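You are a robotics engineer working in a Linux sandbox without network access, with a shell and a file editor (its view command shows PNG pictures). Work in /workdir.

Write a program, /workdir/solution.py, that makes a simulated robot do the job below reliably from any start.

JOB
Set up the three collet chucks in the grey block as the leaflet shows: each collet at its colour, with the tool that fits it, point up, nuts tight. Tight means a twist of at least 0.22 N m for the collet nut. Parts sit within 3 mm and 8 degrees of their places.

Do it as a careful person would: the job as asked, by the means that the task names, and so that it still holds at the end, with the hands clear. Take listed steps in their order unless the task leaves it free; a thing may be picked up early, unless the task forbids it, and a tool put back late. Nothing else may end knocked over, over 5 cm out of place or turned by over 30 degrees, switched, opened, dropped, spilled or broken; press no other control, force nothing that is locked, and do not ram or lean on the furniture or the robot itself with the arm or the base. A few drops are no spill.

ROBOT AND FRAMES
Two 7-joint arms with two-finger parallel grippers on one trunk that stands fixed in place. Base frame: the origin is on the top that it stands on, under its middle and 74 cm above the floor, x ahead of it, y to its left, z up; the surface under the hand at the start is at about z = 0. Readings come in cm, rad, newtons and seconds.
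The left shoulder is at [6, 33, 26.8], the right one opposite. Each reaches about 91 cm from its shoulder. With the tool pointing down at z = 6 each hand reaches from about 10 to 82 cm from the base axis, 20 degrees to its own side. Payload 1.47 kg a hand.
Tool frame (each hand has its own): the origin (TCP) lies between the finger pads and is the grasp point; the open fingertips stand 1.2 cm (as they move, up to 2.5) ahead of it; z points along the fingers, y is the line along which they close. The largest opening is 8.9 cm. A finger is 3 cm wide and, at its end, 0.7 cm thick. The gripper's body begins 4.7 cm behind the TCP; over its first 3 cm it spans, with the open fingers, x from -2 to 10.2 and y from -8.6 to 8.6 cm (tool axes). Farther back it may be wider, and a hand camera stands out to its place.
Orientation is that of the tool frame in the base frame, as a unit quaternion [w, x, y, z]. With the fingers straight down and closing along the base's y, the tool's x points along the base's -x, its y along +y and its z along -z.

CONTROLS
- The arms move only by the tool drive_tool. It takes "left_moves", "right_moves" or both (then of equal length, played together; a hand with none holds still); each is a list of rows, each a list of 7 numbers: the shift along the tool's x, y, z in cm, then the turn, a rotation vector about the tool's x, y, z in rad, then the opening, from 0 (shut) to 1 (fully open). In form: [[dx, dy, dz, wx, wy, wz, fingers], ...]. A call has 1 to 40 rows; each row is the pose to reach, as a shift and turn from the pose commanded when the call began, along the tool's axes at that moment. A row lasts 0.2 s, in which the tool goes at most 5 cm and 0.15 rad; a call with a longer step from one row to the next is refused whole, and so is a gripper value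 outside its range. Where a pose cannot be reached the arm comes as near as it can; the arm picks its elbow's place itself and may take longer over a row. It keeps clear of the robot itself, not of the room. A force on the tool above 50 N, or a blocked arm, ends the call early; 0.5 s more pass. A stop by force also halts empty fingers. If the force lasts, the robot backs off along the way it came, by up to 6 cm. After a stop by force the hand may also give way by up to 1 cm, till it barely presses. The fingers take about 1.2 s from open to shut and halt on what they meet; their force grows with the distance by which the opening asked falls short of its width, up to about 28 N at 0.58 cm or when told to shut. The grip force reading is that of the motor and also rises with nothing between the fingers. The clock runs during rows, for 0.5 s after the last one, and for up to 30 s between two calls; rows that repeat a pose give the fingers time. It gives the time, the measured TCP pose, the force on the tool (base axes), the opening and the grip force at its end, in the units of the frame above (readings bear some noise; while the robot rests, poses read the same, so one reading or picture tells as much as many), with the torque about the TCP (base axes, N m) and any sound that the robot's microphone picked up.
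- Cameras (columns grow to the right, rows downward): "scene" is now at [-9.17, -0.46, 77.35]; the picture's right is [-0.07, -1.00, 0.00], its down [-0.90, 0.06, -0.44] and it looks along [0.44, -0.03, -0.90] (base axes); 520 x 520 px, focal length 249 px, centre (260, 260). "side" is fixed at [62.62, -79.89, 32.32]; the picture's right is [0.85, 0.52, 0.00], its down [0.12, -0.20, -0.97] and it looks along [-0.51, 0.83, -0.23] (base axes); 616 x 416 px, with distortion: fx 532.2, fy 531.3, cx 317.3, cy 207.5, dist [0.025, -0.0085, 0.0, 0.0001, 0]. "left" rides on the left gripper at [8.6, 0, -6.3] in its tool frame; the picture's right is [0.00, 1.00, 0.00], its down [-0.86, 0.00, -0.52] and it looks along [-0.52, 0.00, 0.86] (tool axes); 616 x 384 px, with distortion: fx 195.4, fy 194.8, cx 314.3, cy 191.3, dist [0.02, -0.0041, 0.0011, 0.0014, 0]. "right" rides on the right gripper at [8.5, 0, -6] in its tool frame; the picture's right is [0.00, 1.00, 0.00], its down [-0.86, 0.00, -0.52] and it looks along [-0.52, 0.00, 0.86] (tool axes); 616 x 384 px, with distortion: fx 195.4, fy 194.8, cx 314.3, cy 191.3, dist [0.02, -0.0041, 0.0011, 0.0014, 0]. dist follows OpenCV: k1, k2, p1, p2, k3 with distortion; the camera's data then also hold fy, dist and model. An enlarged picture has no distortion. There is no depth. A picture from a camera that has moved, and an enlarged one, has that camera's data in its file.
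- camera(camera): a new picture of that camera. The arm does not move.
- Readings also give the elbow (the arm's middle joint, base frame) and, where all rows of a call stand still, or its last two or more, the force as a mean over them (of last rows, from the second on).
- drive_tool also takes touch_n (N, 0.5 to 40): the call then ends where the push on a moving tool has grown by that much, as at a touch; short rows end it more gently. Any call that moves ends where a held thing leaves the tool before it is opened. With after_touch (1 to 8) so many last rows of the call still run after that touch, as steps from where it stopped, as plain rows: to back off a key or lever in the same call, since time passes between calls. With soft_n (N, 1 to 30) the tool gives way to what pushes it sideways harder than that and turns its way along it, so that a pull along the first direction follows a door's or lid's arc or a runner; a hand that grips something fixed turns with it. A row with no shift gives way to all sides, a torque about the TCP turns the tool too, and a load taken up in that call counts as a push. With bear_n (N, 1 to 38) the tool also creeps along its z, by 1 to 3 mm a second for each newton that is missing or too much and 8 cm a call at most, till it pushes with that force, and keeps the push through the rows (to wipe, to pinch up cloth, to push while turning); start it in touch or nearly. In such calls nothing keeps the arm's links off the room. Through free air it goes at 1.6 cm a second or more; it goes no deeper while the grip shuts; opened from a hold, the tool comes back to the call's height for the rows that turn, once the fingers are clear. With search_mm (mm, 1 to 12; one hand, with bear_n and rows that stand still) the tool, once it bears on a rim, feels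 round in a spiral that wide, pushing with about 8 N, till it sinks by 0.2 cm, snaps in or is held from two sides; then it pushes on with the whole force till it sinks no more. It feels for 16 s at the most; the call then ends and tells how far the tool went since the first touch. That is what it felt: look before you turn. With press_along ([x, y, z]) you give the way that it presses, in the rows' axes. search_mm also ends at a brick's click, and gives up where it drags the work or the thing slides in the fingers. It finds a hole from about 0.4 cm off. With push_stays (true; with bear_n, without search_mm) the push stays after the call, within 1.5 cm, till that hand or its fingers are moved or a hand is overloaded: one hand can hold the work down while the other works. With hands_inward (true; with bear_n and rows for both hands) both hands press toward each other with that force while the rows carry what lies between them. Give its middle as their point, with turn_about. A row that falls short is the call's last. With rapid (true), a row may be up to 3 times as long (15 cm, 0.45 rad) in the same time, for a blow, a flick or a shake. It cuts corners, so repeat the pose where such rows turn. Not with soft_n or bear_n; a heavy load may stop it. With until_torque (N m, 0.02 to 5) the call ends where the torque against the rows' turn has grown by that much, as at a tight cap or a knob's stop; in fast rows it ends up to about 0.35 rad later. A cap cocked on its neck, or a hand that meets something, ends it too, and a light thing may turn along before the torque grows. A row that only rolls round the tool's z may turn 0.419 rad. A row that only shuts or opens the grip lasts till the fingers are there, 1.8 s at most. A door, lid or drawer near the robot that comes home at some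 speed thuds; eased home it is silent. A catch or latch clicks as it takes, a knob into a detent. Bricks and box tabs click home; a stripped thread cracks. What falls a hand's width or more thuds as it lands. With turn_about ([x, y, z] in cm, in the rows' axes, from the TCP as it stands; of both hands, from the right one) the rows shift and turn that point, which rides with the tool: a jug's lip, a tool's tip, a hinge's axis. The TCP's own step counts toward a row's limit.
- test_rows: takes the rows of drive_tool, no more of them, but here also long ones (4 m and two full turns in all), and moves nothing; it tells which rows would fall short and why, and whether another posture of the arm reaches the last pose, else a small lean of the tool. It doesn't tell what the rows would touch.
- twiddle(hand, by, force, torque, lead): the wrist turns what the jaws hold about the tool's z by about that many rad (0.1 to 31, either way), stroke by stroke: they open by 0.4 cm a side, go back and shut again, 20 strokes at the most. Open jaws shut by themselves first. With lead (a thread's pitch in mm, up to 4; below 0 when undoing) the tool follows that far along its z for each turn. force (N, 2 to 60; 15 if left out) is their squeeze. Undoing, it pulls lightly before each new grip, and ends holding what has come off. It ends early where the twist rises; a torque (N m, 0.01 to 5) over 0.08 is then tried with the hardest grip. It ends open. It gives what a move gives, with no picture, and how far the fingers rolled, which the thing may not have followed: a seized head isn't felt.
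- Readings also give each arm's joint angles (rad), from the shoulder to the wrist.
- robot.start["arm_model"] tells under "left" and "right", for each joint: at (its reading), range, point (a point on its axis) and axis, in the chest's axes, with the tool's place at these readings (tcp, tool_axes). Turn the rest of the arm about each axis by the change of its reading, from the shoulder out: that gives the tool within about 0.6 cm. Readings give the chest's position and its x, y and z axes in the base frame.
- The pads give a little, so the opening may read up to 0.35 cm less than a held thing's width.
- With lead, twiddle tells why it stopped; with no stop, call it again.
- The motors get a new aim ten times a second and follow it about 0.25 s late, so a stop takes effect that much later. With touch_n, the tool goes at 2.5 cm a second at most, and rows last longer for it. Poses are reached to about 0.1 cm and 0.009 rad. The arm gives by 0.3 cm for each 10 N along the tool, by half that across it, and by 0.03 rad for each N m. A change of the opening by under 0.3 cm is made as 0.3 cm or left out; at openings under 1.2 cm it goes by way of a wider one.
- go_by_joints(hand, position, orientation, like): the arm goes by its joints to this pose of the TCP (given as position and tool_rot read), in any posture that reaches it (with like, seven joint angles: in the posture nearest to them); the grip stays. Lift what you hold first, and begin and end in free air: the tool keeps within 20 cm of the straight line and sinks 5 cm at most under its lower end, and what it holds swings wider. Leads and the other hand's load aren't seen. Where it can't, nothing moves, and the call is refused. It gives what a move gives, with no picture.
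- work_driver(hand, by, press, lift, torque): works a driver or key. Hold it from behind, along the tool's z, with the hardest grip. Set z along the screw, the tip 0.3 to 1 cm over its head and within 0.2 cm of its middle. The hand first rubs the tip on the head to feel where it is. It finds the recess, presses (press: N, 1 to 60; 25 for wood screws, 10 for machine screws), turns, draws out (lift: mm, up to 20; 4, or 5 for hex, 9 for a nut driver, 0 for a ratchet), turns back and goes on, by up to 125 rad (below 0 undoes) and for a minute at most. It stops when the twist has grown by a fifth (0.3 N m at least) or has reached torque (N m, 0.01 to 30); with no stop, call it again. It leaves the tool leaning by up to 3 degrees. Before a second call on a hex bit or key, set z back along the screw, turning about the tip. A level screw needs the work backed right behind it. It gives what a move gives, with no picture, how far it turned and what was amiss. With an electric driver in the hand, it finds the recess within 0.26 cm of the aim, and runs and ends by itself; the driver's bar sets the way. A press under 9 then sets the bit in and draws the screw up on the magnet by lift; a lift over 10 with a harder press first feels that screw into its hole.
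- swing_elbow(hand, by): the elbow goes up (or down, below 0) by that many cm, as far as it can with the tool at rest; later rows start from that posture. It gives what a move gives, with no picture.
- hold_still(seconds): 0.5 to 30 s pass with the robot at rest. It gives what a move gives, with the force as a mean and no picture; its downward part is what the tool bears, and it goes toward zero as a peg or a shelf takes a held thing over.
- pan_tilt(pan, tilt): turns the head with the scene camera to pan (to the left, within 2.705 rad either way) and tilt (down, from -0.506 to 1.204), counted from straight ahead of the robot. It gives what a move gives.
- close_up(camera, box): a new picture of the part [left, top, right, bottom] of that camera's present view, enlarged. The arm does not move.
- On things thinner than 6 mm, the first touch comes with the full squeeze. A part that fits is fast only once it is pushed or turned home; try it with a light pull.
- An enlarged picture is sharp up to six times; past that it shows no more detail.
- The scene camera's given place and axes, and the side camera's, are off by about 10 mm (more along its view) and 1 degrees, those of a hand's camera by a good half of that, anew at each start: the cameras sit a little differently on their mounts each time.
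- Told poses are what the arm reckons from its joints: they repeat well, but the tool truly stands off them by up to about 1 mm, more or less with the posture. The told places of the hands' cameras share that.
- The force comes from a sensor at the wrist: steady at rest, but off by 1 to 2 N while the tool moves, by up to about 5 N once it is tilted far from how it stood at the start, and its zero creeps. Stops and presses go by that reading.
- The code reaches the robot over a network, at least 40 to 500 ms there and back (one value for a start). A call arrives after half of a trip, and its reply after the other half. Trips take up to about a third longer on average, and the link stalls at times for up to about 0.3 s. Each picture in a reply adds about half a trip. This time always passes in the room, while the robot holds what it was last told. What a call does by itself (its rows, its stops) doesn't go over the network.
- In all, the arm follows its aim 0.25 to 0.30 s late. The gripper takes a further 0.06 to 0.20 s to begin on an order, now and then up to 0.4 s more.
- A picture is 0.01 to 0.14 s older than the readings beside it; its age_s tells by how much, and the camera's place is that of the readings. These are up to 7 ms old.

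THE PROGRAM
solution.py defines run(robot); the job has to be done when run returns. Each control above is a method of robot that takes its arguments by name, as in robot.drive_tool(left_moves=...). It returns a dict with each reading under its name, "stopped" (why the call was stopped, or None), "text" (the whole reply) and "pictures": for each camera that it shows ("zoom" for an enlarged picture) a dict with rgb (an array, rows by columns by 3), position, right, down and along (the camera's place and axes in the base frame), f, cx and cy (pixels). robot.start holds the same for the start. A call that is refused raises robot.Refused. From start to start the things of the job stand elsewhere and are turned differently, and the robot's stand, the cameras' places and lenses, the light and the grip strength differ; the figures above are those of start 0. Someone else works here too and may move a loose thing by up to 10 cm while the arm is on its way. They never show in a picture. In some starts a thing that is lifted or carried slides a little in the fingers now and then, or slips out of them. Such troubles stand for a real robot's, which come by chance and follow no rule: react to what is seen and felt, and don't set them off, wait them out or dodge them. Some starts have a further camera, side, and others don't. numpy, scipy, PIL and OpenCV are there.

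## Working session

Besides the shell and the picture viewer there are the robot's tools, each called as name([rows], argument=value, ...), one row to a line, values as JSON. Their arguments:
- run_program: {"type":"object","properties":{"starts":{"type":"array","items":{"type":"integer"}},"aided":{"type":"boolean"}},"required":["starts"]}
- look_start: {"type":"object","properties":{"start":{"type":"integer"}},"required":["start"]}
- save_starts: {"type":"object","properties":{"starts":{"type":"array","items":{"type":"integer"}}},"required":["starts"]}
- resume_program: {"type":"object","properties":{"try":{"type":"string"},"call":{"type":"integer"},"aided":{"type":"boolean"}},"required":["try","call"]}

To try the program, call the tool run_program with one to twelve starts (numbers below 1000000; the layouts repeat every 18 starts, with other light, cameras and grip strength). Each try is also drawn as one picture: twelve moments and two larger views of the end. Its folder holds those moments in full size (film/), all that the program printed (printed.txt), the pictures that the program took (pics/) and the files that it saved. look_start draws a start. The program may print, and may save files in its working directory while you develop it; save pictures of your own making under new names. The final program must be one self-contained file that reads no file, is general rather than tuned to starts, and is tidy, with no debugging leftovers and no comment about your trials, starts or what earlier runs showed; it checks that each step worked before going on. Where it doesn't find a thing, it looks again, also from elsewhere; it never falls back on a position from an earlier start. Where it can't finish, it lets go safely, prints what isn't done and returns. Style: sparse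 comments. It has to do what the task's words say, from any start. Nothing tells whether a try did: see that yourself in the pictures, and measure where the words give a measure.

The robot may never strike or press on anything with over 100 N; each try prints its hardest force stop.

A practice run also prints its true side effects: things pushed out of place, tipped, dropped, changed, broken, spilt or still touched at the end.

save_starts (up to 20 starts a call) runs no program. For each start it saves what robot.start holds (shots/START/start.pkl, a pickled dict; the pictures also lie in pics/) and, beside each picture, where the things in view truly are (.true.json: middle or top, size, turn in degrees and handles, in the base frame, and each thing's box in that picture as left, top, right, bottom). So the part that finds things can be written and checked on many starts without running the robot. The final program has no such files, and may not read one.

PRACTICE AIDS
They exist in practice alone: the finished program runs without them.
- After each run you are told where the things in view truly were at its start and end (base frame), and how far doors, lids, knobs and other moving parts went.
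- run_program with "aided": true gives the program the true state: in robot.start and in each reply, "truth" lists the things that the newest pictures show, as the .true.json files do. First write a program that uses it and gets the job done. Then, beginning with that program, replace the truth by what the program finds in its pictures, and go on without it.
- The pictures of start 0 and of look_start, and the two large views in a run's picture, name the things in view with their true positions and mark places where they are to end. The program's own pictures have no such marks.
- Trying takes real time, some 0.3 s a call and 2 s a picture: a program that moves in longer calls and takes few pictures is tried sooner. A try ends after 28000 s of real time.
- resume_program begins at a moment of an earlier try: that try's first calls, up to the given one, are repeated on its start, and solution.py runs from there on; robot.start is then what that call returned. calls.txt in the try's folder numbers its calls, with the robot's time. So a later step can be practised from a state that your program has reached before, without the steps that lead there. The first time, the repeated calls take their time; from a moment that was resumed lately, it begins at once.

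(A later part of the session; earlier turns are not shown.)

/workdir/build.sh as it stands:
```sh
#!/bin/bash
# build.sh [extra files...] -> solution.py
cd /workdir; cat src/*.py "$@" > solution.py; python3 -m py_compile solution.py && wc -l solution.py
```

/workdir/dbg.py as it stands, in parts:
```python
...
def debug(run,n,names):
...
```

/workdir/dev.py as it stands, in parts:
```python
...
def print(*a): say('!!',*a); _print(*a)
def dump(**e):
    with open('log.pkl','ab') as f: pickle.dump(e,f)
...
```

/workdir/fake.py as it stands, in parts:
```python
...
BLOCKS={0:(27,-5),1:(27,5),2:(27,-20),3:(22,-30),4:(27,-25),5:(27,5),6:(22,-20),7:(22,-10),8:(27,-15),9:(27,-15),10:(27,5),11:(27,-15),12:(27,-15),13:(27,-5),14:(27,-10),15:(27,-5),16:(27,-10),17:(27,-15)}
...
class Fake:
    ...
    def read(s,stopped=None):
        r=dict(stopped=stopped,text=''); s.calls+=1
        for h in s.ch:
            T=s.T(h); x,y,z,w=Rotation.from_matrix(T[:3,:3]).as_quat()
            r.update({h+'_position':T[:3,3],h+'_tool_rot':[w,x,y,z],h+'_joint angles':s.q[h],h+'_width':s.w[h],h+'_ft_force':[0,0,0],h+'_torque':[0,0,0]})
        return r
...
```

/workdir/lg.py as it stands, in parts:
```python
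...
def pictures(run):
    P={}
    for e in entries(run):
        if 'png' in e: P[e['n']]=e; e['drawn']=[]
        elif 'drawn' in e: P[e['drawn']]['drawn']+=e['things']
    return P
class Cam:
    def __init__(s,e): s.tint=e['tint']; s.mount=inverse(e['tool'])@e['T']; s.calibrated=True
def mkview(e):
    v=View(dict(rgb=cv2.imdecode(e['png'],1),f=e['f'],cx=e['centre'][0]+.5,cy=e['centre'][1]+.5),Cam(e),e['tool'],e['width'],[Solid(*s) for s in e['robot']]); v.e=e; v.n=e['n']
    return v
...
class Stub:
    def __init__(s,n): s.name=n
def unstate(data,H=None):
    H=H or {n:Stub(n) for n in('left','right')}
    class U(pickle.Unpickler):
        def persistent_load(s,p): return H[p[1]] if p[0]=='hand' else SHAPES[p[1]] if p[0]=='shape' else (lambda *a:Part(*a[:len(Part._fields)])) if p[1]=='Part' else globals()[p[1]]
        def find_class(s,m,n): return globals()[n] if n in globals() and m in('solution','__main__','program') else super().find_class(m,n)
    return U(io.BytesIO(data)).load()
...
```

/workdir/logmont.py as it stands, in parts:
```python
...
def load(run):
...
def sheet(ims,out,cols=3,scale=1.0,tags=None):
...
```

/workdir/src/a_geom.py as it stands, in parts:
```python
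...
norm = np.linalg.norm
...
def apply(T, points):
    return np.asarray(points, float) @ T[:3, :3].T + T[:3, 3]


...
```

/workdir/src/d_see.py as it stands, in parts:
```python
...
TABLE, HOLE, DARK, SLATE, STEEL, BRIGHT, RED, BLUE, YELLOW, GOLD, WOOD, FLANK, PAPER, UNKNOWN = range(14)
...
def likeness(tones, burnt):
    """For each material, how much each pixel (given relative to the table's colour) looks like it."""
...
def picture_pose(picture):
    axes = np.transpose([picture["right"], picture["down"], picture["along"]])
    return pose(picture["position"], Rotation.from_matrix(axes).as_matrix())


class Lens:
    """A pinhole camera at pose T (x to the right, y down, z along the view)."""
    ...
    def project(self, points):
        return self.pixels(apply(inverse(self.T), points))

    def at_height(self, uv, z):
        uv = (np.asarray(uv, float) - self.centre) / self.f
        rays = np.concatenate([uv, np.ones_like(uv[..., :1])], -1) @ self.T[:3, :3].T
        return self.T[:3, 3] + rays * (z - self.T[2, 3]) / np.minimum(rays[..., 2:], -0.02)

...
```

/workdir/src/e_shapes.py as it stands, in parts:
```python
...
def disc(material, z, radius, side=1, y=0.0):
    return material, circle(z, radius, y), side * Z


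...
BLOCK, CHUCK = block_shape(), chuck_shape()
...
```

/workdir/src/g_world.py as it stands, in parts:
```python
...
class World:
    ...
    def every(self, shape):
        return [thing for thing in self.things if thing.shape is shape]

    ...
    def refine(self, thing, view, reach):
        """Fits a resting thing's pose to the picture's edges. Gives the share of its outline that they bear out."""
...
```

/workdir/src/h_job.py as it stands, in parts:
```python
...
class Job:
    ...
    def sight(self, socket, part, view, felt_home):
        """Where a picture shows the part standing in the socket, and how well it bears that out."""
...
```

View /workdir/v/a.png

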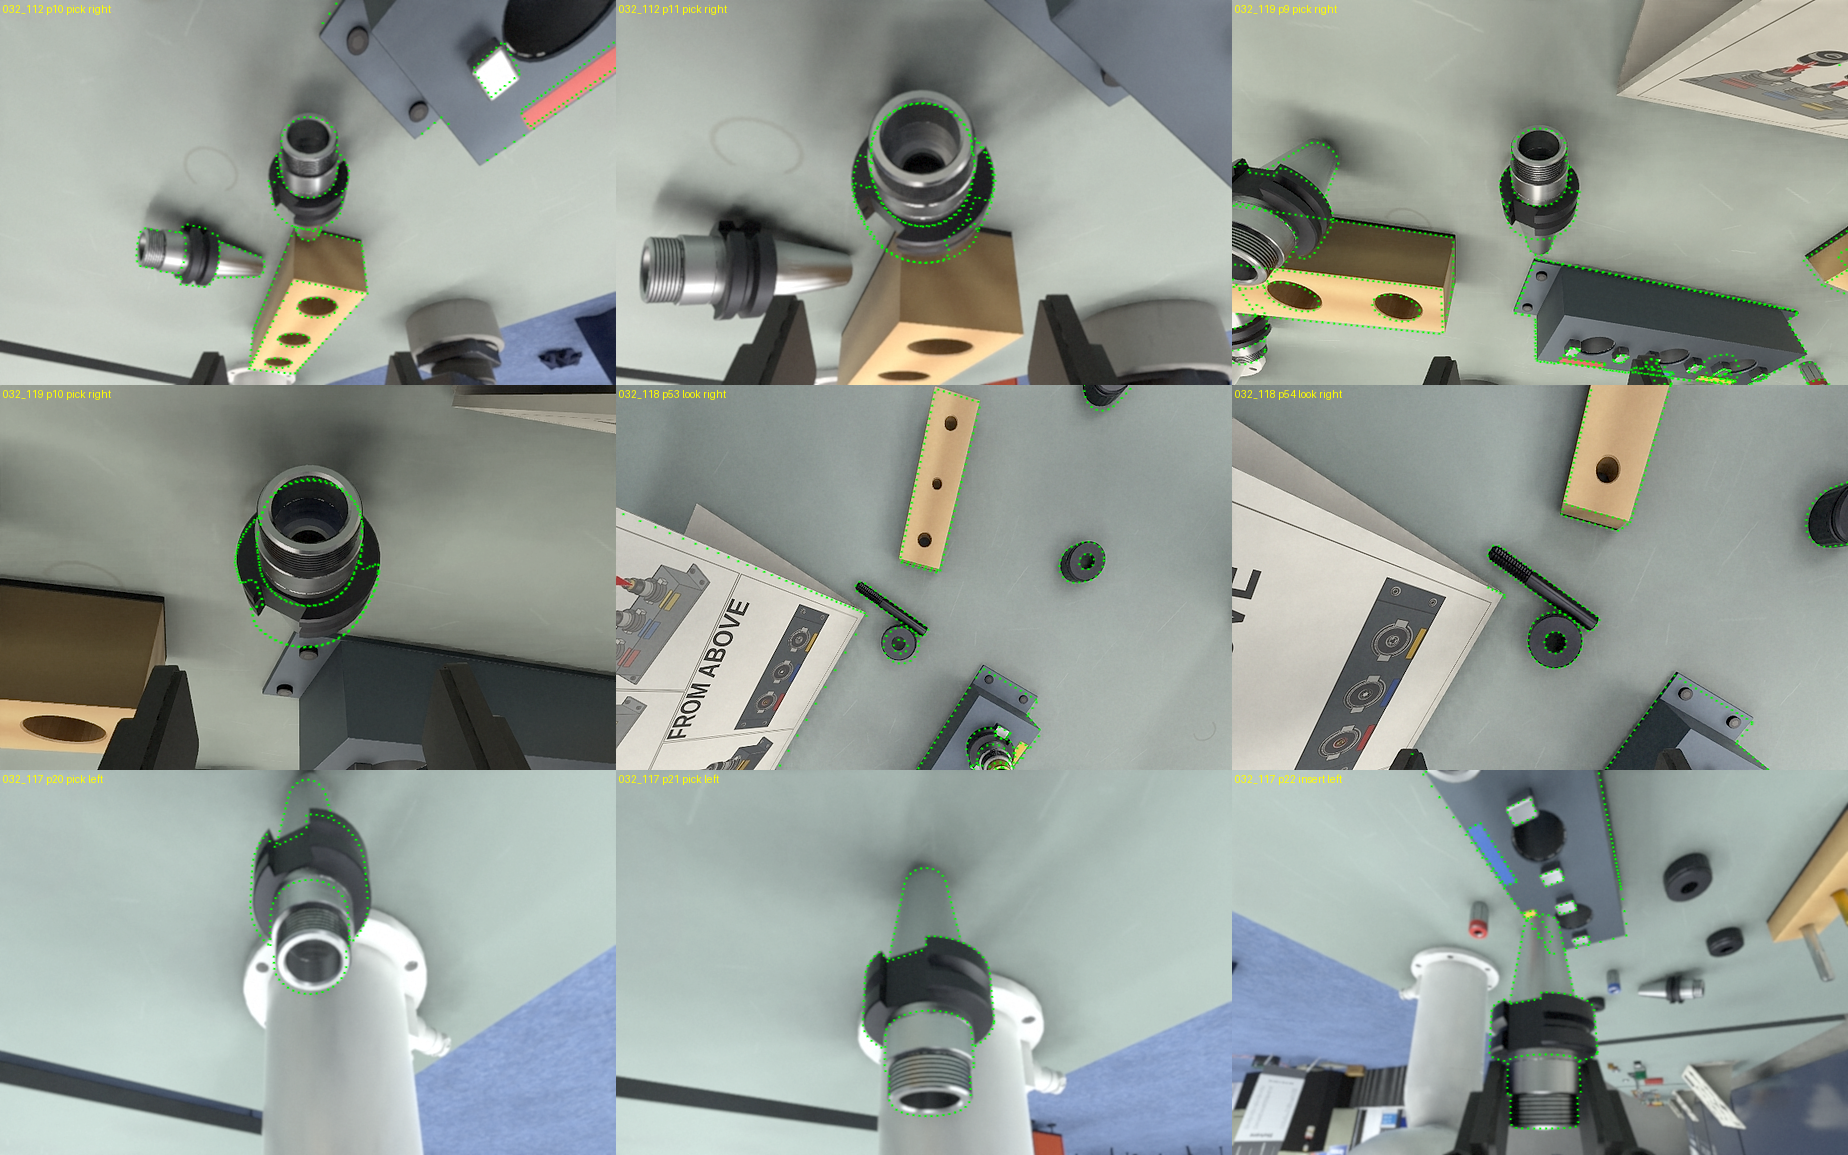

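```bash
cd /workdir; cp -r src old/src_ctx8a; cat only_survey.py; ./build.sh dev.py only_survey.py
```

```text
class Done(Exception): pass
def _stop(job,socket):
    dump(checkpoint=Dev.calls,state=state(job),readings={k:v for k,v in job.hand.shared.items() if k not in('pictures','text')}); raise Done
Job.fill=_stop
_run2=run
def run(robot):
    try: _run2(robot)
    except Done: pass
2138 solution.py
```

```bash
cd /workdir; sed -i 's/,readings={k:v for k,v in job.hand.shared.items() if k not in(.pictures.,.text.)})/)/' only_survey.py; cat only_survey.py; ./build.sh dev.py only_survey.py
```

```text
class Done(Exception): pass
def _stop(job,socket):
    dump(checkpoint=Dev.calls,state=state(job)); raise Done
Job.fill=_stop
_run2=run
def run(robot):
    try: _run2(robot)
    except Done: pass
2138 solution.py
```

run_program(starts=[201], aided=true)

```text
start 201: the program ran to its end; ended at 105 s after 47 calls; force stops 0; side effects: none; picture: runs/034_start201/film.png
truly, at the start (base frame, cm): collet chuck middle [13.0, -1.0, 4.8], turned -78.0 degrees; red collet middle [10.4, -43.0, 1.7], turned -157.0 degrees; gold drill middle [41.1, -53.5, 4.9], turned -84.0 degrees; collet chuck middle [43.3, -5.3, 4.8], turned 174.0 degrees; blue collet middle [2.4, -60.3, 1.7], turned 170.0 degrees; silver reamer middle [41.6, -58.3, 4.9], turned -84.0 degrees; collet chuck middle [39.1, -22.6, 4.8], turned 92.0 degrees; yellow collet middle [17.1, -41.1, 1.7], turned -111.0 degrees; black tap middle [40.6, -48.7, 4.9], turned -84.0 degrees; collet nut middle [29.7, -37.3, 1.0], turned -92.0 degrees; collet nut middle [33.3, -57.9, 1.0], turned 2.0 degrees; collet nut middle [38.7, -66.2, 1.0], turned -124.0 degrees; chuck carrier block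 middle [25.5, -1.0, 2.7], turned -90.0 degrees
truly, at the end (base frame, cm): collet chuck middle [13.0, -1.0, 4.8], turned -78.0 degrees; red collet middle [10.4, -43.0, 1.7], turned -157.0 degrees; gold drill middle [41.1, -53.5, 4.9], turned -84.0 degrees; collet chuck middle [43.3, -5.3, 4.8], turned 174.0 degrees; blue collet middle [2.4, -60.3, 1.7], turned 170.0 degrees; silver reamer middle [41.6, -58.3, 4.9], turned -84.0 degrees; collet chuck middle [39.1, -22.6, 4.8], turned 92.0 degrees; yellow collet middle [17.1, -41.1, 1.7], turned -111.0 degrees; black tap middle [40.6, -48.7, 4.9], turned -84.0 degrees; collet nut middle [29.7, -37.3, 1.0], turned -92.0 degrees; collet nut middle [33.3, -57.9, 1.0], turned 2.0 degrees; collet nut middle [38.7, -66.2, 1.0], turned -124.0 degrees; drill block middle [41.1, -53.5, 1.5], turned -84.0 degrees; collet chuck leaflet middle [57.4, -37.8, 13.3], turned -86.0 degrees
```

```bash
cd /workdir; grep -E "observe|go look" runs/034_start201/say.txt | cut -c1-200; python3 lg.py "034_201:4,5,6,11,12,13" cols=3 gamma=0.8
```

```text
[5 p-1 9s] go look right [28.6 -2.3 33.8] yaw 120 pitch 15 cost 0.2
[16 p4 24s] observe eye [32. -8. 42.] missing ['leaflet', 'drill block', 'nut', 'red collet', 'blue collet', 'yellow collet', 'gold drill', 'silver reamer', 'black tap']
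[18 p4 28s] go look right [ 43.9 -24.9  33.9] yaw 90 pitch 15 cost 0.2
[19 p5 31s] observe eye [ 44. -32.  42.] missing ['drill block', 'nut', 'blue collet', 'yellow collet', 'gold drill', 'silver reamer', 'black tap']
[22 p5 37s] go look right [16.6 17.8 33.9] yaw -120 pitch 15 cost 0.2
[23 p6 41s] observe eye [20. 24. 42.] missing ['drill block', 'nut', 'blue collet', 'yellow collet', 'gold drill', 'silver reamer', 'black tap']
[26 p6 46s] go look right [  7.9 -39.8  35.1] yaw 90 pitch 0 cost 1.5
[27 p7 48s] observe eye [  8. -49.  41.] missing ['drill block', 'nut', 'blue collet', 'gold drill', 'silver reamer', 'black tap']
[31 p7 53s] go look left [44.6 41.7 33.6] yaw 120 pitch 15 cost 0.2
[42 p12 67s] observe eye [48. 36. 41.] missing ['drill block', 'nut', 'blue collet', 'gold drill', 'silver reamer', 'black tap']
[46 p12 74s] go look right [ 31.  -40.7  30.3] yaw 120 pitch 30 cost 0.5
[47 p13 77s] observe eye [ 33. -45.  40.] missing []
```

View /workdir/v/a.png

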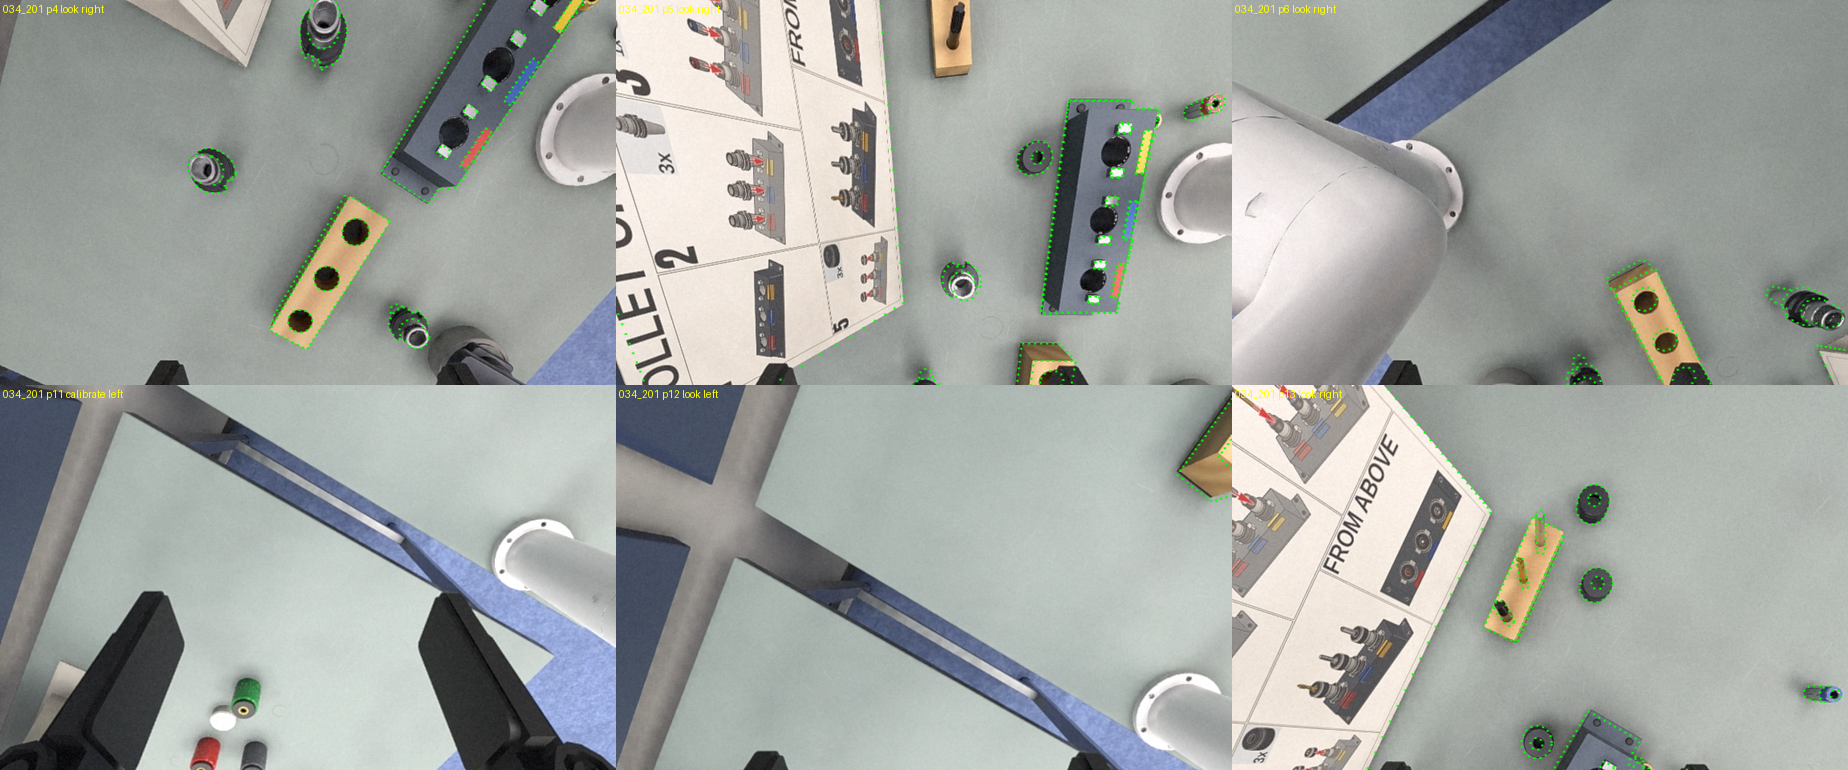

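```bash
cd /workdir; cat > fp.py <<'E'
from dbg import *
import json,dbg
fs=sorted(glob.glob('runs/033_start201/pics/*_zoom.png'),key=lambda f:int(f.split('/')[-1].split('_')[0]))
P=pictures('034_201'); e=P[12]; print(e['T'][:3,3],e['f'],e['centre'])
for f in fs[11:15]:
    j=json.load(open(f[:-4]+'.json')); print(f,np.round(j['position'],1),j['f'],j['cx'],j['cy'])
j=json.load(open(fs[12][:-4]+'.json'))
e['png']=cv2.imencode('.png',cv2.imread(fs[12])[...,::-1].copy())[1]; e['f']=j['f']; e['centre']=np.array([j['cx']-.5,j['cy']-.5])
dbg.pictures=lambda r:P
im=debug('034_201',12,['blue collet']); v=mkview(e)
sheet([im,cv2.cvtColor((255*v.likeness[TABLE]).astype('u1'),cv2.COLOR_GRAY2RGB),cv2.cvtColor((255*v.likeness[BLUE]).astype('u1'),cv2.COLOR_GRAY2RGB)],'v/a.png',3)
E
python3 fp.py
```

```text
[47.94 35.9  40.58] 287.9 [311.3 278.8]
runs/033_start201/pics/051_zoom.png [48.  31.8 42. ] 287.9 311.1 279.3
runs/033_start201/pics/058_zoom.png [  8.  -48.5  41.4] 313.0 308.1 303.6
runs/033_start201/pics/062_zoom.png [ 26.7 -56.2  39.9] 313.0 308.1 303.6
runs/033_start201/pics/071_zoom.png [ 47.3 -19.9  27.6] 384.8 306.6 281.0
== 034_201 12
spots blue collet [[612.0, 202.0], [566.0, 164.0], [589.0, 137.0], [527.0, 117.0], [558.0, 183.0], [485.0, 288.0], [581.0, 237.0]]
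  match blue collet 12 [15.85 15.08  1.  ] up 0.0 gain 2.8 share 0.58 seen 0.88 clut 0.55
  match blue collet 1 [15.77 15.03  1.  ] up 0.0 gain 2.8 share 0.59 seen 0.87 clut 0.54
  match blue collet 12 [15.57 17.22  1.  ] up 0.0 gain 2.6 share 0.51 seen 0.94 clut 0.62
  match blue collet 1 [15.52 17.28  1.  ] up 0.0 gain 2.5 share 0.49 seen 0.93 clut 0.63
  match blue collet 1 [19.73 17.39 -0.  ] up 1.0 gain 2.2 share 0.40 seen 1.00 clut 0.86
  match blue collet 1 [19.73 17.39  0.  ] up 1.0 gain 2.1 share 0.39 seen 1.00 clut 0.86
  match blue collet 1 [16.34 15.79  3.4 ] up -1.0 gain 1.5 share 0.64 seen 0.65 clut 0.36
  match blue collet 1 [16.34 15.79  3.4 ] up -1.0 gain 1.5 share 0.64 seen 0.64 clut 0.36
  refine blue collet [15.77 15.03  1.  ] sup 0.00
  refine blue collet [16.07 17.6   1.  ] sup 0.30
  refine blue collet [19.56 17.12  0.  ] sup 0.20
  match blue collet 12 [22.17 11.2   1.  ] up 0.0 gain 2.3 share 0.43 seen 0.98 clut 0.77
  match blue collet 1 [22.01 10.63  1.  ] up 0.0 gain 2.4 share 0.45 seen 0.95 clut 0.70
  match blue collet 12 [22.26 17.77  1.  ] up 0.0 gain 1.6 share 0.30 seen 1.00 clut 1.00
  match blue collet 1 [22.08 17.72  1.  ] up 0.0 gain 1.7 share 0.31 seen 1.00 clut 1.00
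  match blue collet 1 [25.21 16.98 -0.  ] up 1.0 gain 1.8 share 0.35 seen 1.00 clut 1.00
  match blue collet 1 [25.21 16.98  0.  ] up 1.0 gain 1.9 share 0.36 seen 1.00 clut 1.00
  match blue collet 1 [23.97 13.05  3.4 ] up -1.0 gain 0.3 share 0.10 seen 0.99 clut 0.82
  refine blue collet [22.42 11.49  1.  ] sup 0.24
  refine blue collet [22.23 17.72  1.  ] sup 0.24
  refine blue collet [25.44 17.12  0.  ] sup 0.15
  match blue collet 12 [22.06  8.92  1.  ] up 0.0 gain 2.8 share 0.88 seen 0.87 clut 0.42
  match blue collet 1 [22.1   8.86  1.  ] up 0.0 gain 2.7 share 0.91 seen 0.87 clut 0.41
  match blue collet 12 [21.68 11.35  1.  ] up 0.0 gain 2.4 share 0.57 seen 0.95 clut 0.53
  match blue collet 1 [21.72 11.29  1.  ] up 0.0 gain 2.4 share 0.59 seen 0.94 clut 0.52
  match blue collet 1 [25.45 11.77 -0.  ] up 1.0 gain 2.1 share 0.46 seen 0.99 clut 0.72
  match blue collet 1 [25.45 11.77  0.  ] up 1.0 gain 2.1 share 0.47 seen 1.00 clut 0.72
  match blue collet 1 [23.65  9.42  3.4 ] up -1.0 gain 1.3 share 0.74 seen 0.72 clut 0.31
  match blue collet 1 [23.17  9.3   3.4 ] up -1.0 gain 1.4 share 0.81 seen 0.68 clut 0.27
  refine blue collet [22.37  9.06  1.  ] sup 0.13
  refine blue collet [22.04 11.2   1.  ] sup 0.18
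  refine blue collet [25.49 11.7   0.  ] sup 0.26
  match blue collet 12 [28.9  11.82  1.  ] up 0.0 gain 2.0 share 0.36 seen 1.00 clut 1.00
  match blue collet 1 [28.97 11.87  1.  ] up 0.0 gain 2.0 share 0.36 seen 1.00 clut 1.00
  match blue collet 12 [35.4  17.14  1.  ] up 0.0 gain 1.5 share 0.34 seen 1.00 clut 0.76
  match blue collet 1 [35.4  17.14  1.  ] up 0.0 gain 1.5 share 0.34 seen 1.00 clut 0.75
  match blue collet 1 [35.   15.22 -0.  ] up 1.0 gain 2.0 share 0.38 seen 1.00 clut 0.79
  match blue collet 1 [35.43 15.12  0.  ] up 1.0 gain 2.1 share 0.40 seen 1.00 clut 0.71
  refine blue collet [29.11 12.02  1.  ] sup 0.13
  refine blue collet [35.78 15.12  0.  ] sup 0.17
  match blue collet 12 [22.56 15.45  1.  ] up 0.0 gain 2.0 share 0.36 seen 1.00 clut 1.00
  match blue collet 1 [23.04 15.37  1.  ] up 0.0 gain 1.9 share 0.35 seen 1.00 clut 1.00
  match blue collet 12 [22.24 17.64  1.  ] up 0.0 gain 1.7 share 0.31 seen 1.00 clut 1.00
  match blue collet 1 [22.09 17.7   1.  ] up 0.0 gain 1.7 share 0.31 seen 1.00 clut 1.00
  match blue collet 1 [25.28 16.98 -0.  ] up 1.0 gain 1.9 share 0.36 seen 1.00 clut 1.00
  match blue collet 1 [25.28 16.98  0.  ] up 1.0 gain 1.9 share 0.36 seen 1.00 clut 1.00
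  match blue collet 1 [23.76 15.89  3.4 ] up -1.0 gain 0.3 share 0.08 seen 1.00 clut 1.00
  refine blue collet [22.72 15.2   1.  ] sup 0.24
  refine blue collet [22.23 17.72  1.  ] sup 0.25
  refine blue collet [25.44 17.12  0.  ] sup 0.14
  match blue collet 12 [21.56 30.47  1.  ] up 0.0 gain 2.1 share 0.38 seen 1.00 clut 1.00
  match blue collet 1 [21.56 30.47  1.  ] up 0.0 gain 2.0 share 0.36 seen 1.00 clut 1.00
  match blue collet 12 [21.75 34.12  1.  ] up 0.0 gain 1.9 share 0.36 seen 1.00 clut 1.00
  match blue collet 1 [21.81 34.16  1.  ] up 0.0 gain 1.9 share 0.36 seen 1.00 clut 1.00
  match blue collet 1 [24.08 32.77 -0.  ] up 1.0 gain 1.6 share 0.32 seen 1.00 clut 1.00
  match blue collet 1 [24.15 32.81  0.  ] up 1.0 gain 1.7 share 0.32 seen 1.00 clut 1.00
  refine blue collet [21.53 30.17  1.  ] sup 0.32
  refine blue collet [21.84 33.94  1.  ] sup 0.30
  refine blue collet [24.35 32.87  0.  ] sup 0.22
  match blue collet 12 [14.16 17.27  1.  ] up 0.0 gain 2.4 share 0.49 seen 0.90 clut 0.59
  match blue collet 1 [14.07 16.79  1.  ] up 0.0 gain 2.6 share 0.54 seen 0.88 clut 0.54
  match blue collet 12 [13.87 19.58  1.  ] up 0.0 gain 1.9 share 0.36 seen 0.97 clut 0.74
  match blue collet 1 [13.71 19.05  1.  ] up 0.0 gain 2.2 share 0.43 seen 0.93 clut 0.63
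  match blue collet 1 [18.2  22.15 -0.  ] up 1.0 gain 1.8 share 0.34 seen 1.00 clut 1.00
  match blue collet 1 [18.24 22.1   0.  ] up 1.0 gain 1.8 share 0.34 seen 1.00 clut 1.00
  match blue collet 1 [15.69 19.33  3.4 ] up -1.0 gain 0.9 share 0.28 seen 0.87 clut 0.63
  match blue collet 1 [15.61 19.28  3.4 ] up -1.0 gain 0.9 share 0.29 seen 0.86 clut 0.62
  refine blue collet [14.07 16.79  1.  ] sup 0.02
  refine blue collet [14.02 19.2   1.  ] sup 0.14
  refine blue collet [18.12 22.04  0.  ] sup 0.15
missing ['drill block', 'nut', 'blue collet', 'gold drill', 'silver reamer', 'black tap']
```

View /workdir/v/a.png

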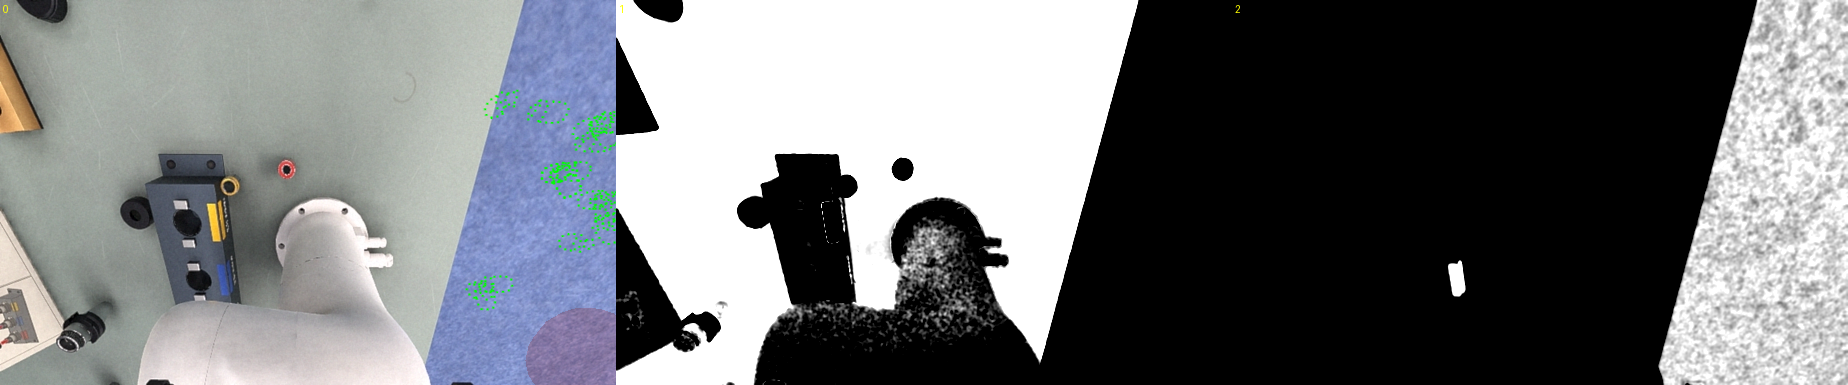

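```bash
cd /workdir; sed -i 's/fs\[12\]/fs[11]/g' fp.py; python3 fp.py | grep -E "refine|missing" | sort -k9 | tail -6;  python3 - <<'E'
import glob,json,numpy as np
fs=sorted(glob.glob('runs/033_start201/pics/*_zoom.png'),key=lambda f:int(f.split('/')[-1].split('_')[0]))
for f in fs[3:31]:
    j=json.load(open(f[:-4]+'.json')); print(f[-12:-9],np.round(j['position']),end='; ')
E
```

```text
  refine blue collet [35.63 42.93  1.  ] sup 0.26
  refine blue collet [53.48 42.91  1.  ] sup 0.27
  refine blue collet [43.08 42.78  1.  ] sup 0.30
  refine blue collet [28.75 42.52  1.  ] sup 0.32
  refine blue collet [33.33 42.47  1.  ] sup 0.32
  refine blue collet [49.47 42.79  1.  ] sup 0.37
019 [32. -8. 42.]; 020 [32. -8. 42.]; 024 [ 44. -32.  42.]; 030 [16. 19. 42.]; 039 [48. 32. 42.]; 042 [48. 32. 42.]; 046 [48. 32. 42.]; 050 [48. 32. 42.]; 051 [48. 32. 42.]; 058 [  8. -48.  41.]; 062 [ 27. -56.  40.]; 071 [ 47. -20.  28.]; 074 [ 47. -20.  20.]; 081 [ 30. -20.  27.]; 086 [ 30. -21.  24.]; 091 [23. -1. 25.]; 094 [23. -1. 18.]; 101 [ 32. -32.  25.]; 106 [ 32. -32.  22.]; 114 [ 41. -13.  28.]; 117 [ 41. -14.  20.]; 124 [ 30. -39.  28.]; 129 [ 30. -39.  24.]; 133 [ 16. -53.  16.]; 136 [ 16. -53.   7.]; 142 [ 33. -20.  18.]; 147 [ 33. -20.  17.]; 164 [31. 39. 21.]; 
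```

View /workdir/v/a.png

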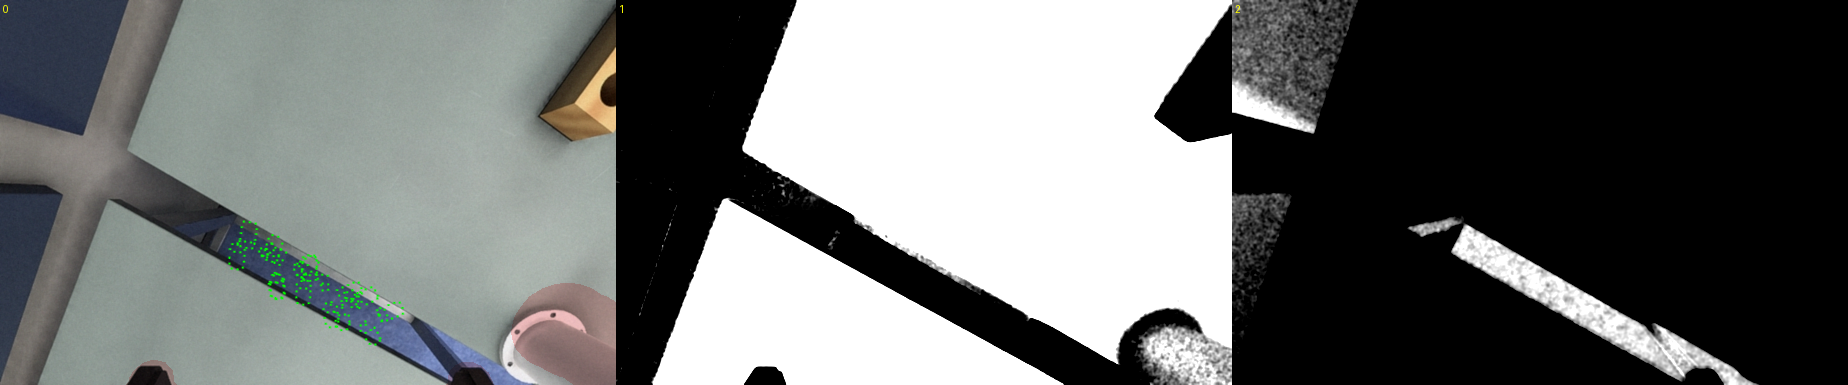

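```bash
cd /workdir; cat > tb.py <<'E'
from fake import *
ims=[]
for n in range(18):
    s=pickle.load(open(f'shots/{n}/start.pkl','rb')); p=s['pictures']['scene']
    L=Lens(picture_pose(p),p['f'],(p['cx'],p['cy']),(520,520)); by=BLOCKS[n][1]
    g=np.stack(np.meshgrid(np.arange(90,-25,-.5),by+np.arange(110,-110,-.5),[0],indexing='ij'),-1)[:,:,0]
    im=cv2.remap(np.asarray(p['rgb'],'u1'),L.project(g).astype('f4'),None,1)
    for y in(-70,70): im[:,int((110-y)*2)]=(255,0,0)
    for x in(-8,74): im[int((90-x)*2)]=(255,0,0)
    ims.append(im)
sheet(ims,'v/a.png',4,1,[str(n)+str(BLOCKS[n]) for n in range(18)])
E
python3 tb.py
```

```text
(no output)
```

View /workdir/v/a.png

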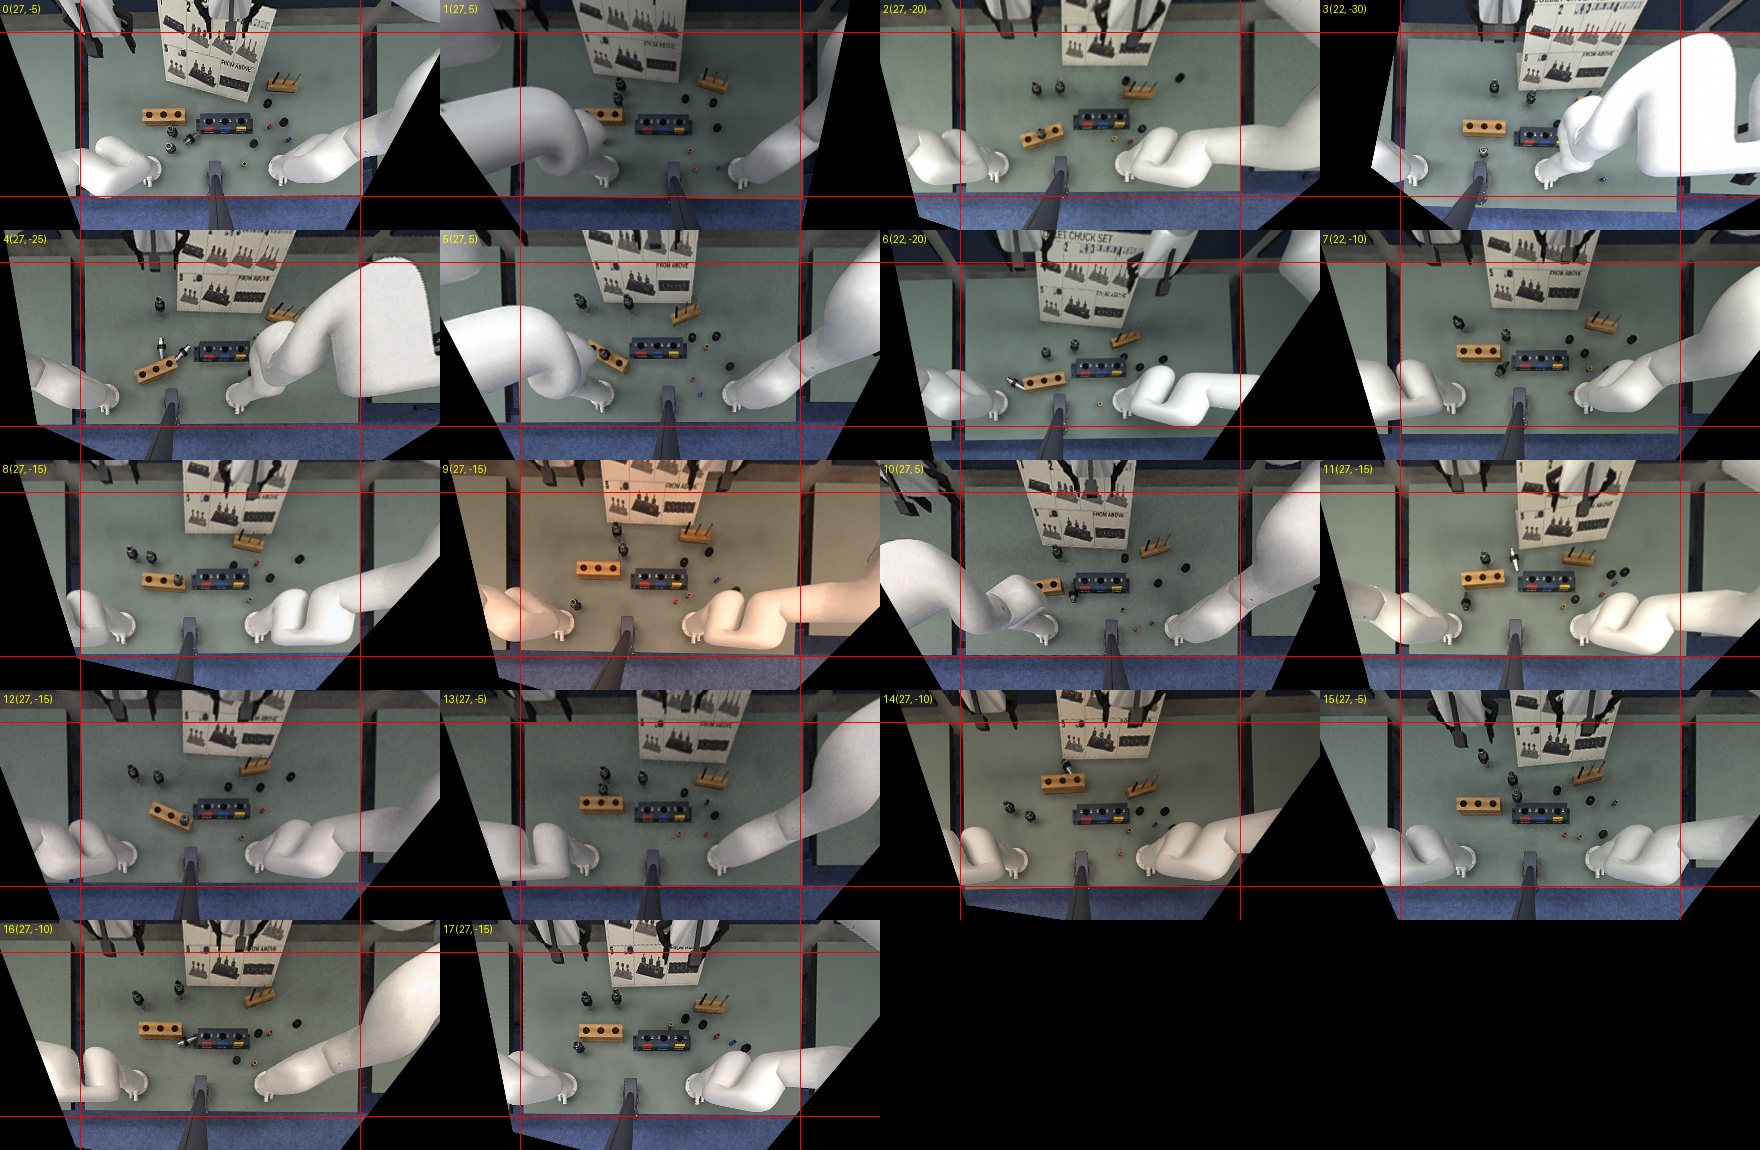

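```bash
cd /workdir; cat rp.py mgs.sh; cat > cb.py <<'E'
# bench of chuck fits at pick and examine:  python3 cb.py variant
from lg import *
import lg,os
def collect():
    out=[]
    for d in sorted(glob.glob('runs/03[012]_start*')):
        run=d[5:].replace('start',''); P=pictures(run); txt=open(d+'/say.txt').read()
        for n in sorted({int(m) for m in re.findall(r'p(\d+) \d+s\]  refine chuck',txt)})[:8]: out.append(('pick',run,P[n]))
        for n in sorted({int(m) for m in re.findall(r'p(\d+) \d+s\]  SIGHT \w+ chuck',txt)})[:6]: out.append(('sight',run,P[n]))
    pickle.dump(out,open('cb.pkl','wb'))
if not os.path.exists('cb.pkl'): collect()
V=sys.argv[1]
extra={'0':[],'a':[disc(BRIGHT,9.6,1.23),disc(STEEL,9.6,1.0)],'b':[disc(SLATE,9.6,1.0)],'c':[disc(BRIGHT,9.6,1.23),disc(SLATE,9.6,1.0)],'d':[disc(DARK,9.6,1.0)]}[V]
if extra:
    bulk=CHUCK.bulk; anchor,keyed=CHUCK.anchor,CHUCK.keyed; CHUCK.__init__('chuck',DARK,CHUCK.pieces+extra,count=3); CHUCK.anchor,CHUCK.keyed=anchor,keyed
R={}
for kind,run,e in pickle.load(open('cb.pkl','rb')):
    v=mkview(e); J=unstate(e['state'])[0]; W=J['world']; tr=[t for t in e['truth'] if t['name']=='collet chuck']
    mid=v.at_height(v.size/2,3 if kind=='pick' else 8)
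    if kind=='pick':
        t=min([t for t in W.every(CHUCK)],key=lambda t:norm(v.project(t.middle)-v.size/2))
        s=W.refine(t,v,.35)
        if s<.5: s=W.refine(t,v,.7)
        k='stand' if t.upright else 'lie'; T=t.T
    else:
        j=Job.__new__(Job); j.__dict__.update(J); t=next((t for t in W.every(CHUCK) if t.holder in j.sockets),None)
        if not t: continue
        T,s=j.sight(t.holder,t.holder.parts[0],v,False); k='sight'
    m=apply(T,CHUCK.middle); err=min((c['centre']-m for c in tr),key=norm)
    R.setdefault(k,[]).append((s,norm(err),run,e['n']))
for k,r in R.items():
    s=np.array([x[0] for x in r]); d=np.array([x[1] for x in r])
    print(V,k,len(r),'sup',np.percentile(s,[0,5,25,50]),'err',np.percentile(d,[50,90,97,100]),[(x[2],x[3],round(x[0],2),round(x[1],2)) for x in r if x[0]<.5 or x[1]>.35][:7])
E
python3 cb.py 0; (python3 cb.py a; python3 cb.py b) & (python3 cb.py c; python3 cb.py d); wait
```

```text
# replay observe on logged pictures, compare rack/carrier/others with truth
from lg import *
import json
def truths(run,P):
    T={}
    for f in glob.glob(f'shots/{int(run[4:])%18}/pics/*.true.json'):
        for t in json.load(open(f))['things']:
            if 'block' in t['name']: T[t['name']]=t
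    for e in P.values():
        for t in e['truth'] or []:
            if 'block' in t['name']: T.setdefault(t['name'],t)
    return T
errs=[]
for run in sys.argv[1:]:
    P=pictures(run); T=truths(run,P); out=[]
    for n,e in P.items():
        if e['tag'].startswith('pick') and n+1 in P and P[n+1]['tag'].startswith('pick'):
            job=unstate(e['state'])[0]; W=job['world']; v=mkview(e); before=list(W.things); W.observe(v)
            for t in W.things:
                if t in before or t.shape is LEAFLET or t.holder: continue
                c=[x for x in list(T.values())+(e['truth'] or []) if BY.get(x['name']) is t.shape]
                if c:
                    d=min(norm((x['centre']-t.middle)[:2]) for x in c); errs.append((t.shape.round,d,t.error))
                    if d>.35: out.append(f'p{n}:{t.shape.name}:{d:.2f}/{t.error:.2f}')
    print(run,*out)
errs=np.array(errs)
for k in 0,1: print(k,(errs[:,0]==k).sum(),np.percentile(errs[errs[:,0]==k,1],[50,90,100]))
rm -f /tmp/mg_*.pkl; python3 mg.py 031_10{0,1,2,3,4,5} & python3 mg.py 031_1{06,07,08,09,10,11}; wait
python3 - <<'F'
import pickle,glob,numpy as np
R=sum((pickle.load(open(f,'rb')) for f in glob.glob('/tmp/mg_*.pkl')),[])
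for name in ('chuck','collet','tool','nut'):
    for k in range(3):
        r=[x for x in R if (x[0]==name or name=='tool' and x[0] in('drill','reamer','tap')) and x[1]==k]; a=np.array([x[2:6] for x in r])
        print(name,k,len(r),'xy',np.percentile(a[:,0],[50,90,100]).round(2),'z',np.percentile(a[:,1],[50,90,100]).round(2),'deg',np.percentile(a[:,2],[50,90,100]).round(1),'t %.1f'%a[:,3].mean(),max(r,key=lambda x:x[2])[6])
F
0 lie 31 sup [0.22 0.25 0.52 0.63] err [0.17 0.3  0.53 0.53] [('031_101', 8, np.float64(0.23), np.float64(0.2)), ('032_112', 11, np.float64(0.34), np.float64(0.33)), ('032_112', 13, np.float64(0.26), np.float64(0.29)), ('032_115', 35, np.float64(0.49), np.float64(0.53)), ('032_118', 13, np.float64(0.5), np.float64(0.08)), ('032_119', 10, np.float64(0.22), np.float64(0.18)), ('032_119', 34, np.float64(0.57), np.float64(0.53))]
0 stand 49 sup [0.72 0.75 0.82 0.85] err [0.08 0.14 0.18 0.21] []
0 sight 81 sup [0.52 0.55 0.73 0.81] err [0.12 0.18 0.23 0.9 ] [('032_115', 28, np.float64(0.52), np.float64(0.9))]
c lie 31 sup [0.48 0.51 0.56 0.62] err [0.19 0.51 0.57 0.83] [('031_106', 24, np.float64(0.69), np.float64(0.39)), ('032_112', 11, np.float64(0.63), np.float64(0.46)), ('032_112', 21, np.float64(0.56), np.float64(0.55)), ('032_113', 25, np.float64(0.77), np.float64(0.42)), ('032_114', 16, np.float64(0.52), np.float64(0.51)), ('032_115', 35, np.float64(0.64), np.float64(0.83)), ('032_118', 13, np.float64(0.5), np.float64(0.08))]
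c stand 49 sup [0.53 0.56 0.61 0.65] err [0.09 0.19 0.25 0.27] []
c sight 81 sup [0.47 0.52 0.57 0.62] err [0.13 0.24 0.66 0.91] [('031_100', 10, np.float64(0.55), np.float64(0.36)), ('031_100', 13, np.float64(0.58), np.float64(0.39)), ('031_101', 18, np.float64(0.47), np.float64(0.13)), ('031_104', 17, np.float64(0.58), np.float64(0.91)), ('031_108', 10, np.float64(0.48), np.float64(0.83)), ('032_115', 28, np.float64(0.59), np.float64(0.84))]
a lie 31 sup [0.48 0.51 0.58 0.62] err [0.17 0.45 0.59 0.78] [('031_106', 24, np.float64(0.74), np.float64(0.4)), ('032_112', 11, np.float64(0.6), np.float64(0.45)), ('032_112', 21, np.float64(0.61), np.float64(0.57)), ('032_113', 25, np.float64(0.78), np.float64(0.42)), ('032_115', 35, np.float64(0.67), np.float64(0.78)), ('032_118', 13, np.float64(0.5), np.float64(0.08)), ('032_119', 34, np.float64(0.57), np.float64(0.53))]
a stand 49 sup [0.58 0.61 0.65 0.67] err [0.09 0.14 0.21 0.24] []
a sight 81 sup [0.47 0.53 0.6  0.66] err [0.13 0.24 0.89 0.94] [('031_100', 13, np.float64(0.63), np.float64(0.39)), ('031_101', 18, np.float64(0.47), np.float64(0.13)), ('031_101', 29, np.float64(0.57), np.float64(0.93)), ('031_104', 17, np.float64(0.59), np.float64(0.91)), ('031_108', 10, np.float64(0.52), np.float64(0.84)), ('032_115', 28, np.float64(0.59), np.float64(0.84)), ('032_116', 29, np.float64(0.52), np.float64(0.94))]
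b lie 31 sup [0.39 0.49 0.59 0.64] err [0.15 0.31 0.56 0.86] [('032_112', 21, np.float64(0.59), np.float64(0.4)), ('032_115', 35, np.float64(0.39), np.float64(0.86)), ('032_118', 13, np.float64(0.5), np.float64(0.08)), ('032_119', 34, np.float64(0.57), np.float64(0.53)), ('032_119', 36, np.float64(0.48), np.float64(0.29))]
b stand 49 sup [0.63 0.68 0.73 0.76] err [0.08 0.16 0.18 0.21] []
b sight 81 sup [0.49 0.54 0.63 0.71] err [0.12 0.19 0.24 0.85] [('031_108', 10, np.float64(0.49), np.float64(0.2)), ('032_115', 28, np.float64(0.57), np.float64(0.85))]
d lie 31 sup [0.34 0.49 0.59 0.64] err [0.15 0.29 0.41 0.53] [('032_112', 21, np.float64(0.59), np.float64(0.4)), ('032_115', 35, np.float64(0.34), np.float64(0.2)), ('032_118', 13, np.float64(0.5), np.float64(0.08)), ('032_119', 34, np.float64(0.57), np.float64(0.53)), ('032_119', 36, np.float64(0.48), np.float64(0.29))]
d stand 49 sup [0.63 0.68 0.73 0.76] err [0.08 0.16 0.18 0.21] []
d sight 81 sup [0.5  0.55 0.63 0.72] err [0.12 0.19 0.24 0.85] [('031_108', 10, np.float64(0.5), np.float64(0.2)), ('032_115', 28, np.float64(0.57), np.float64(0.85))]
```

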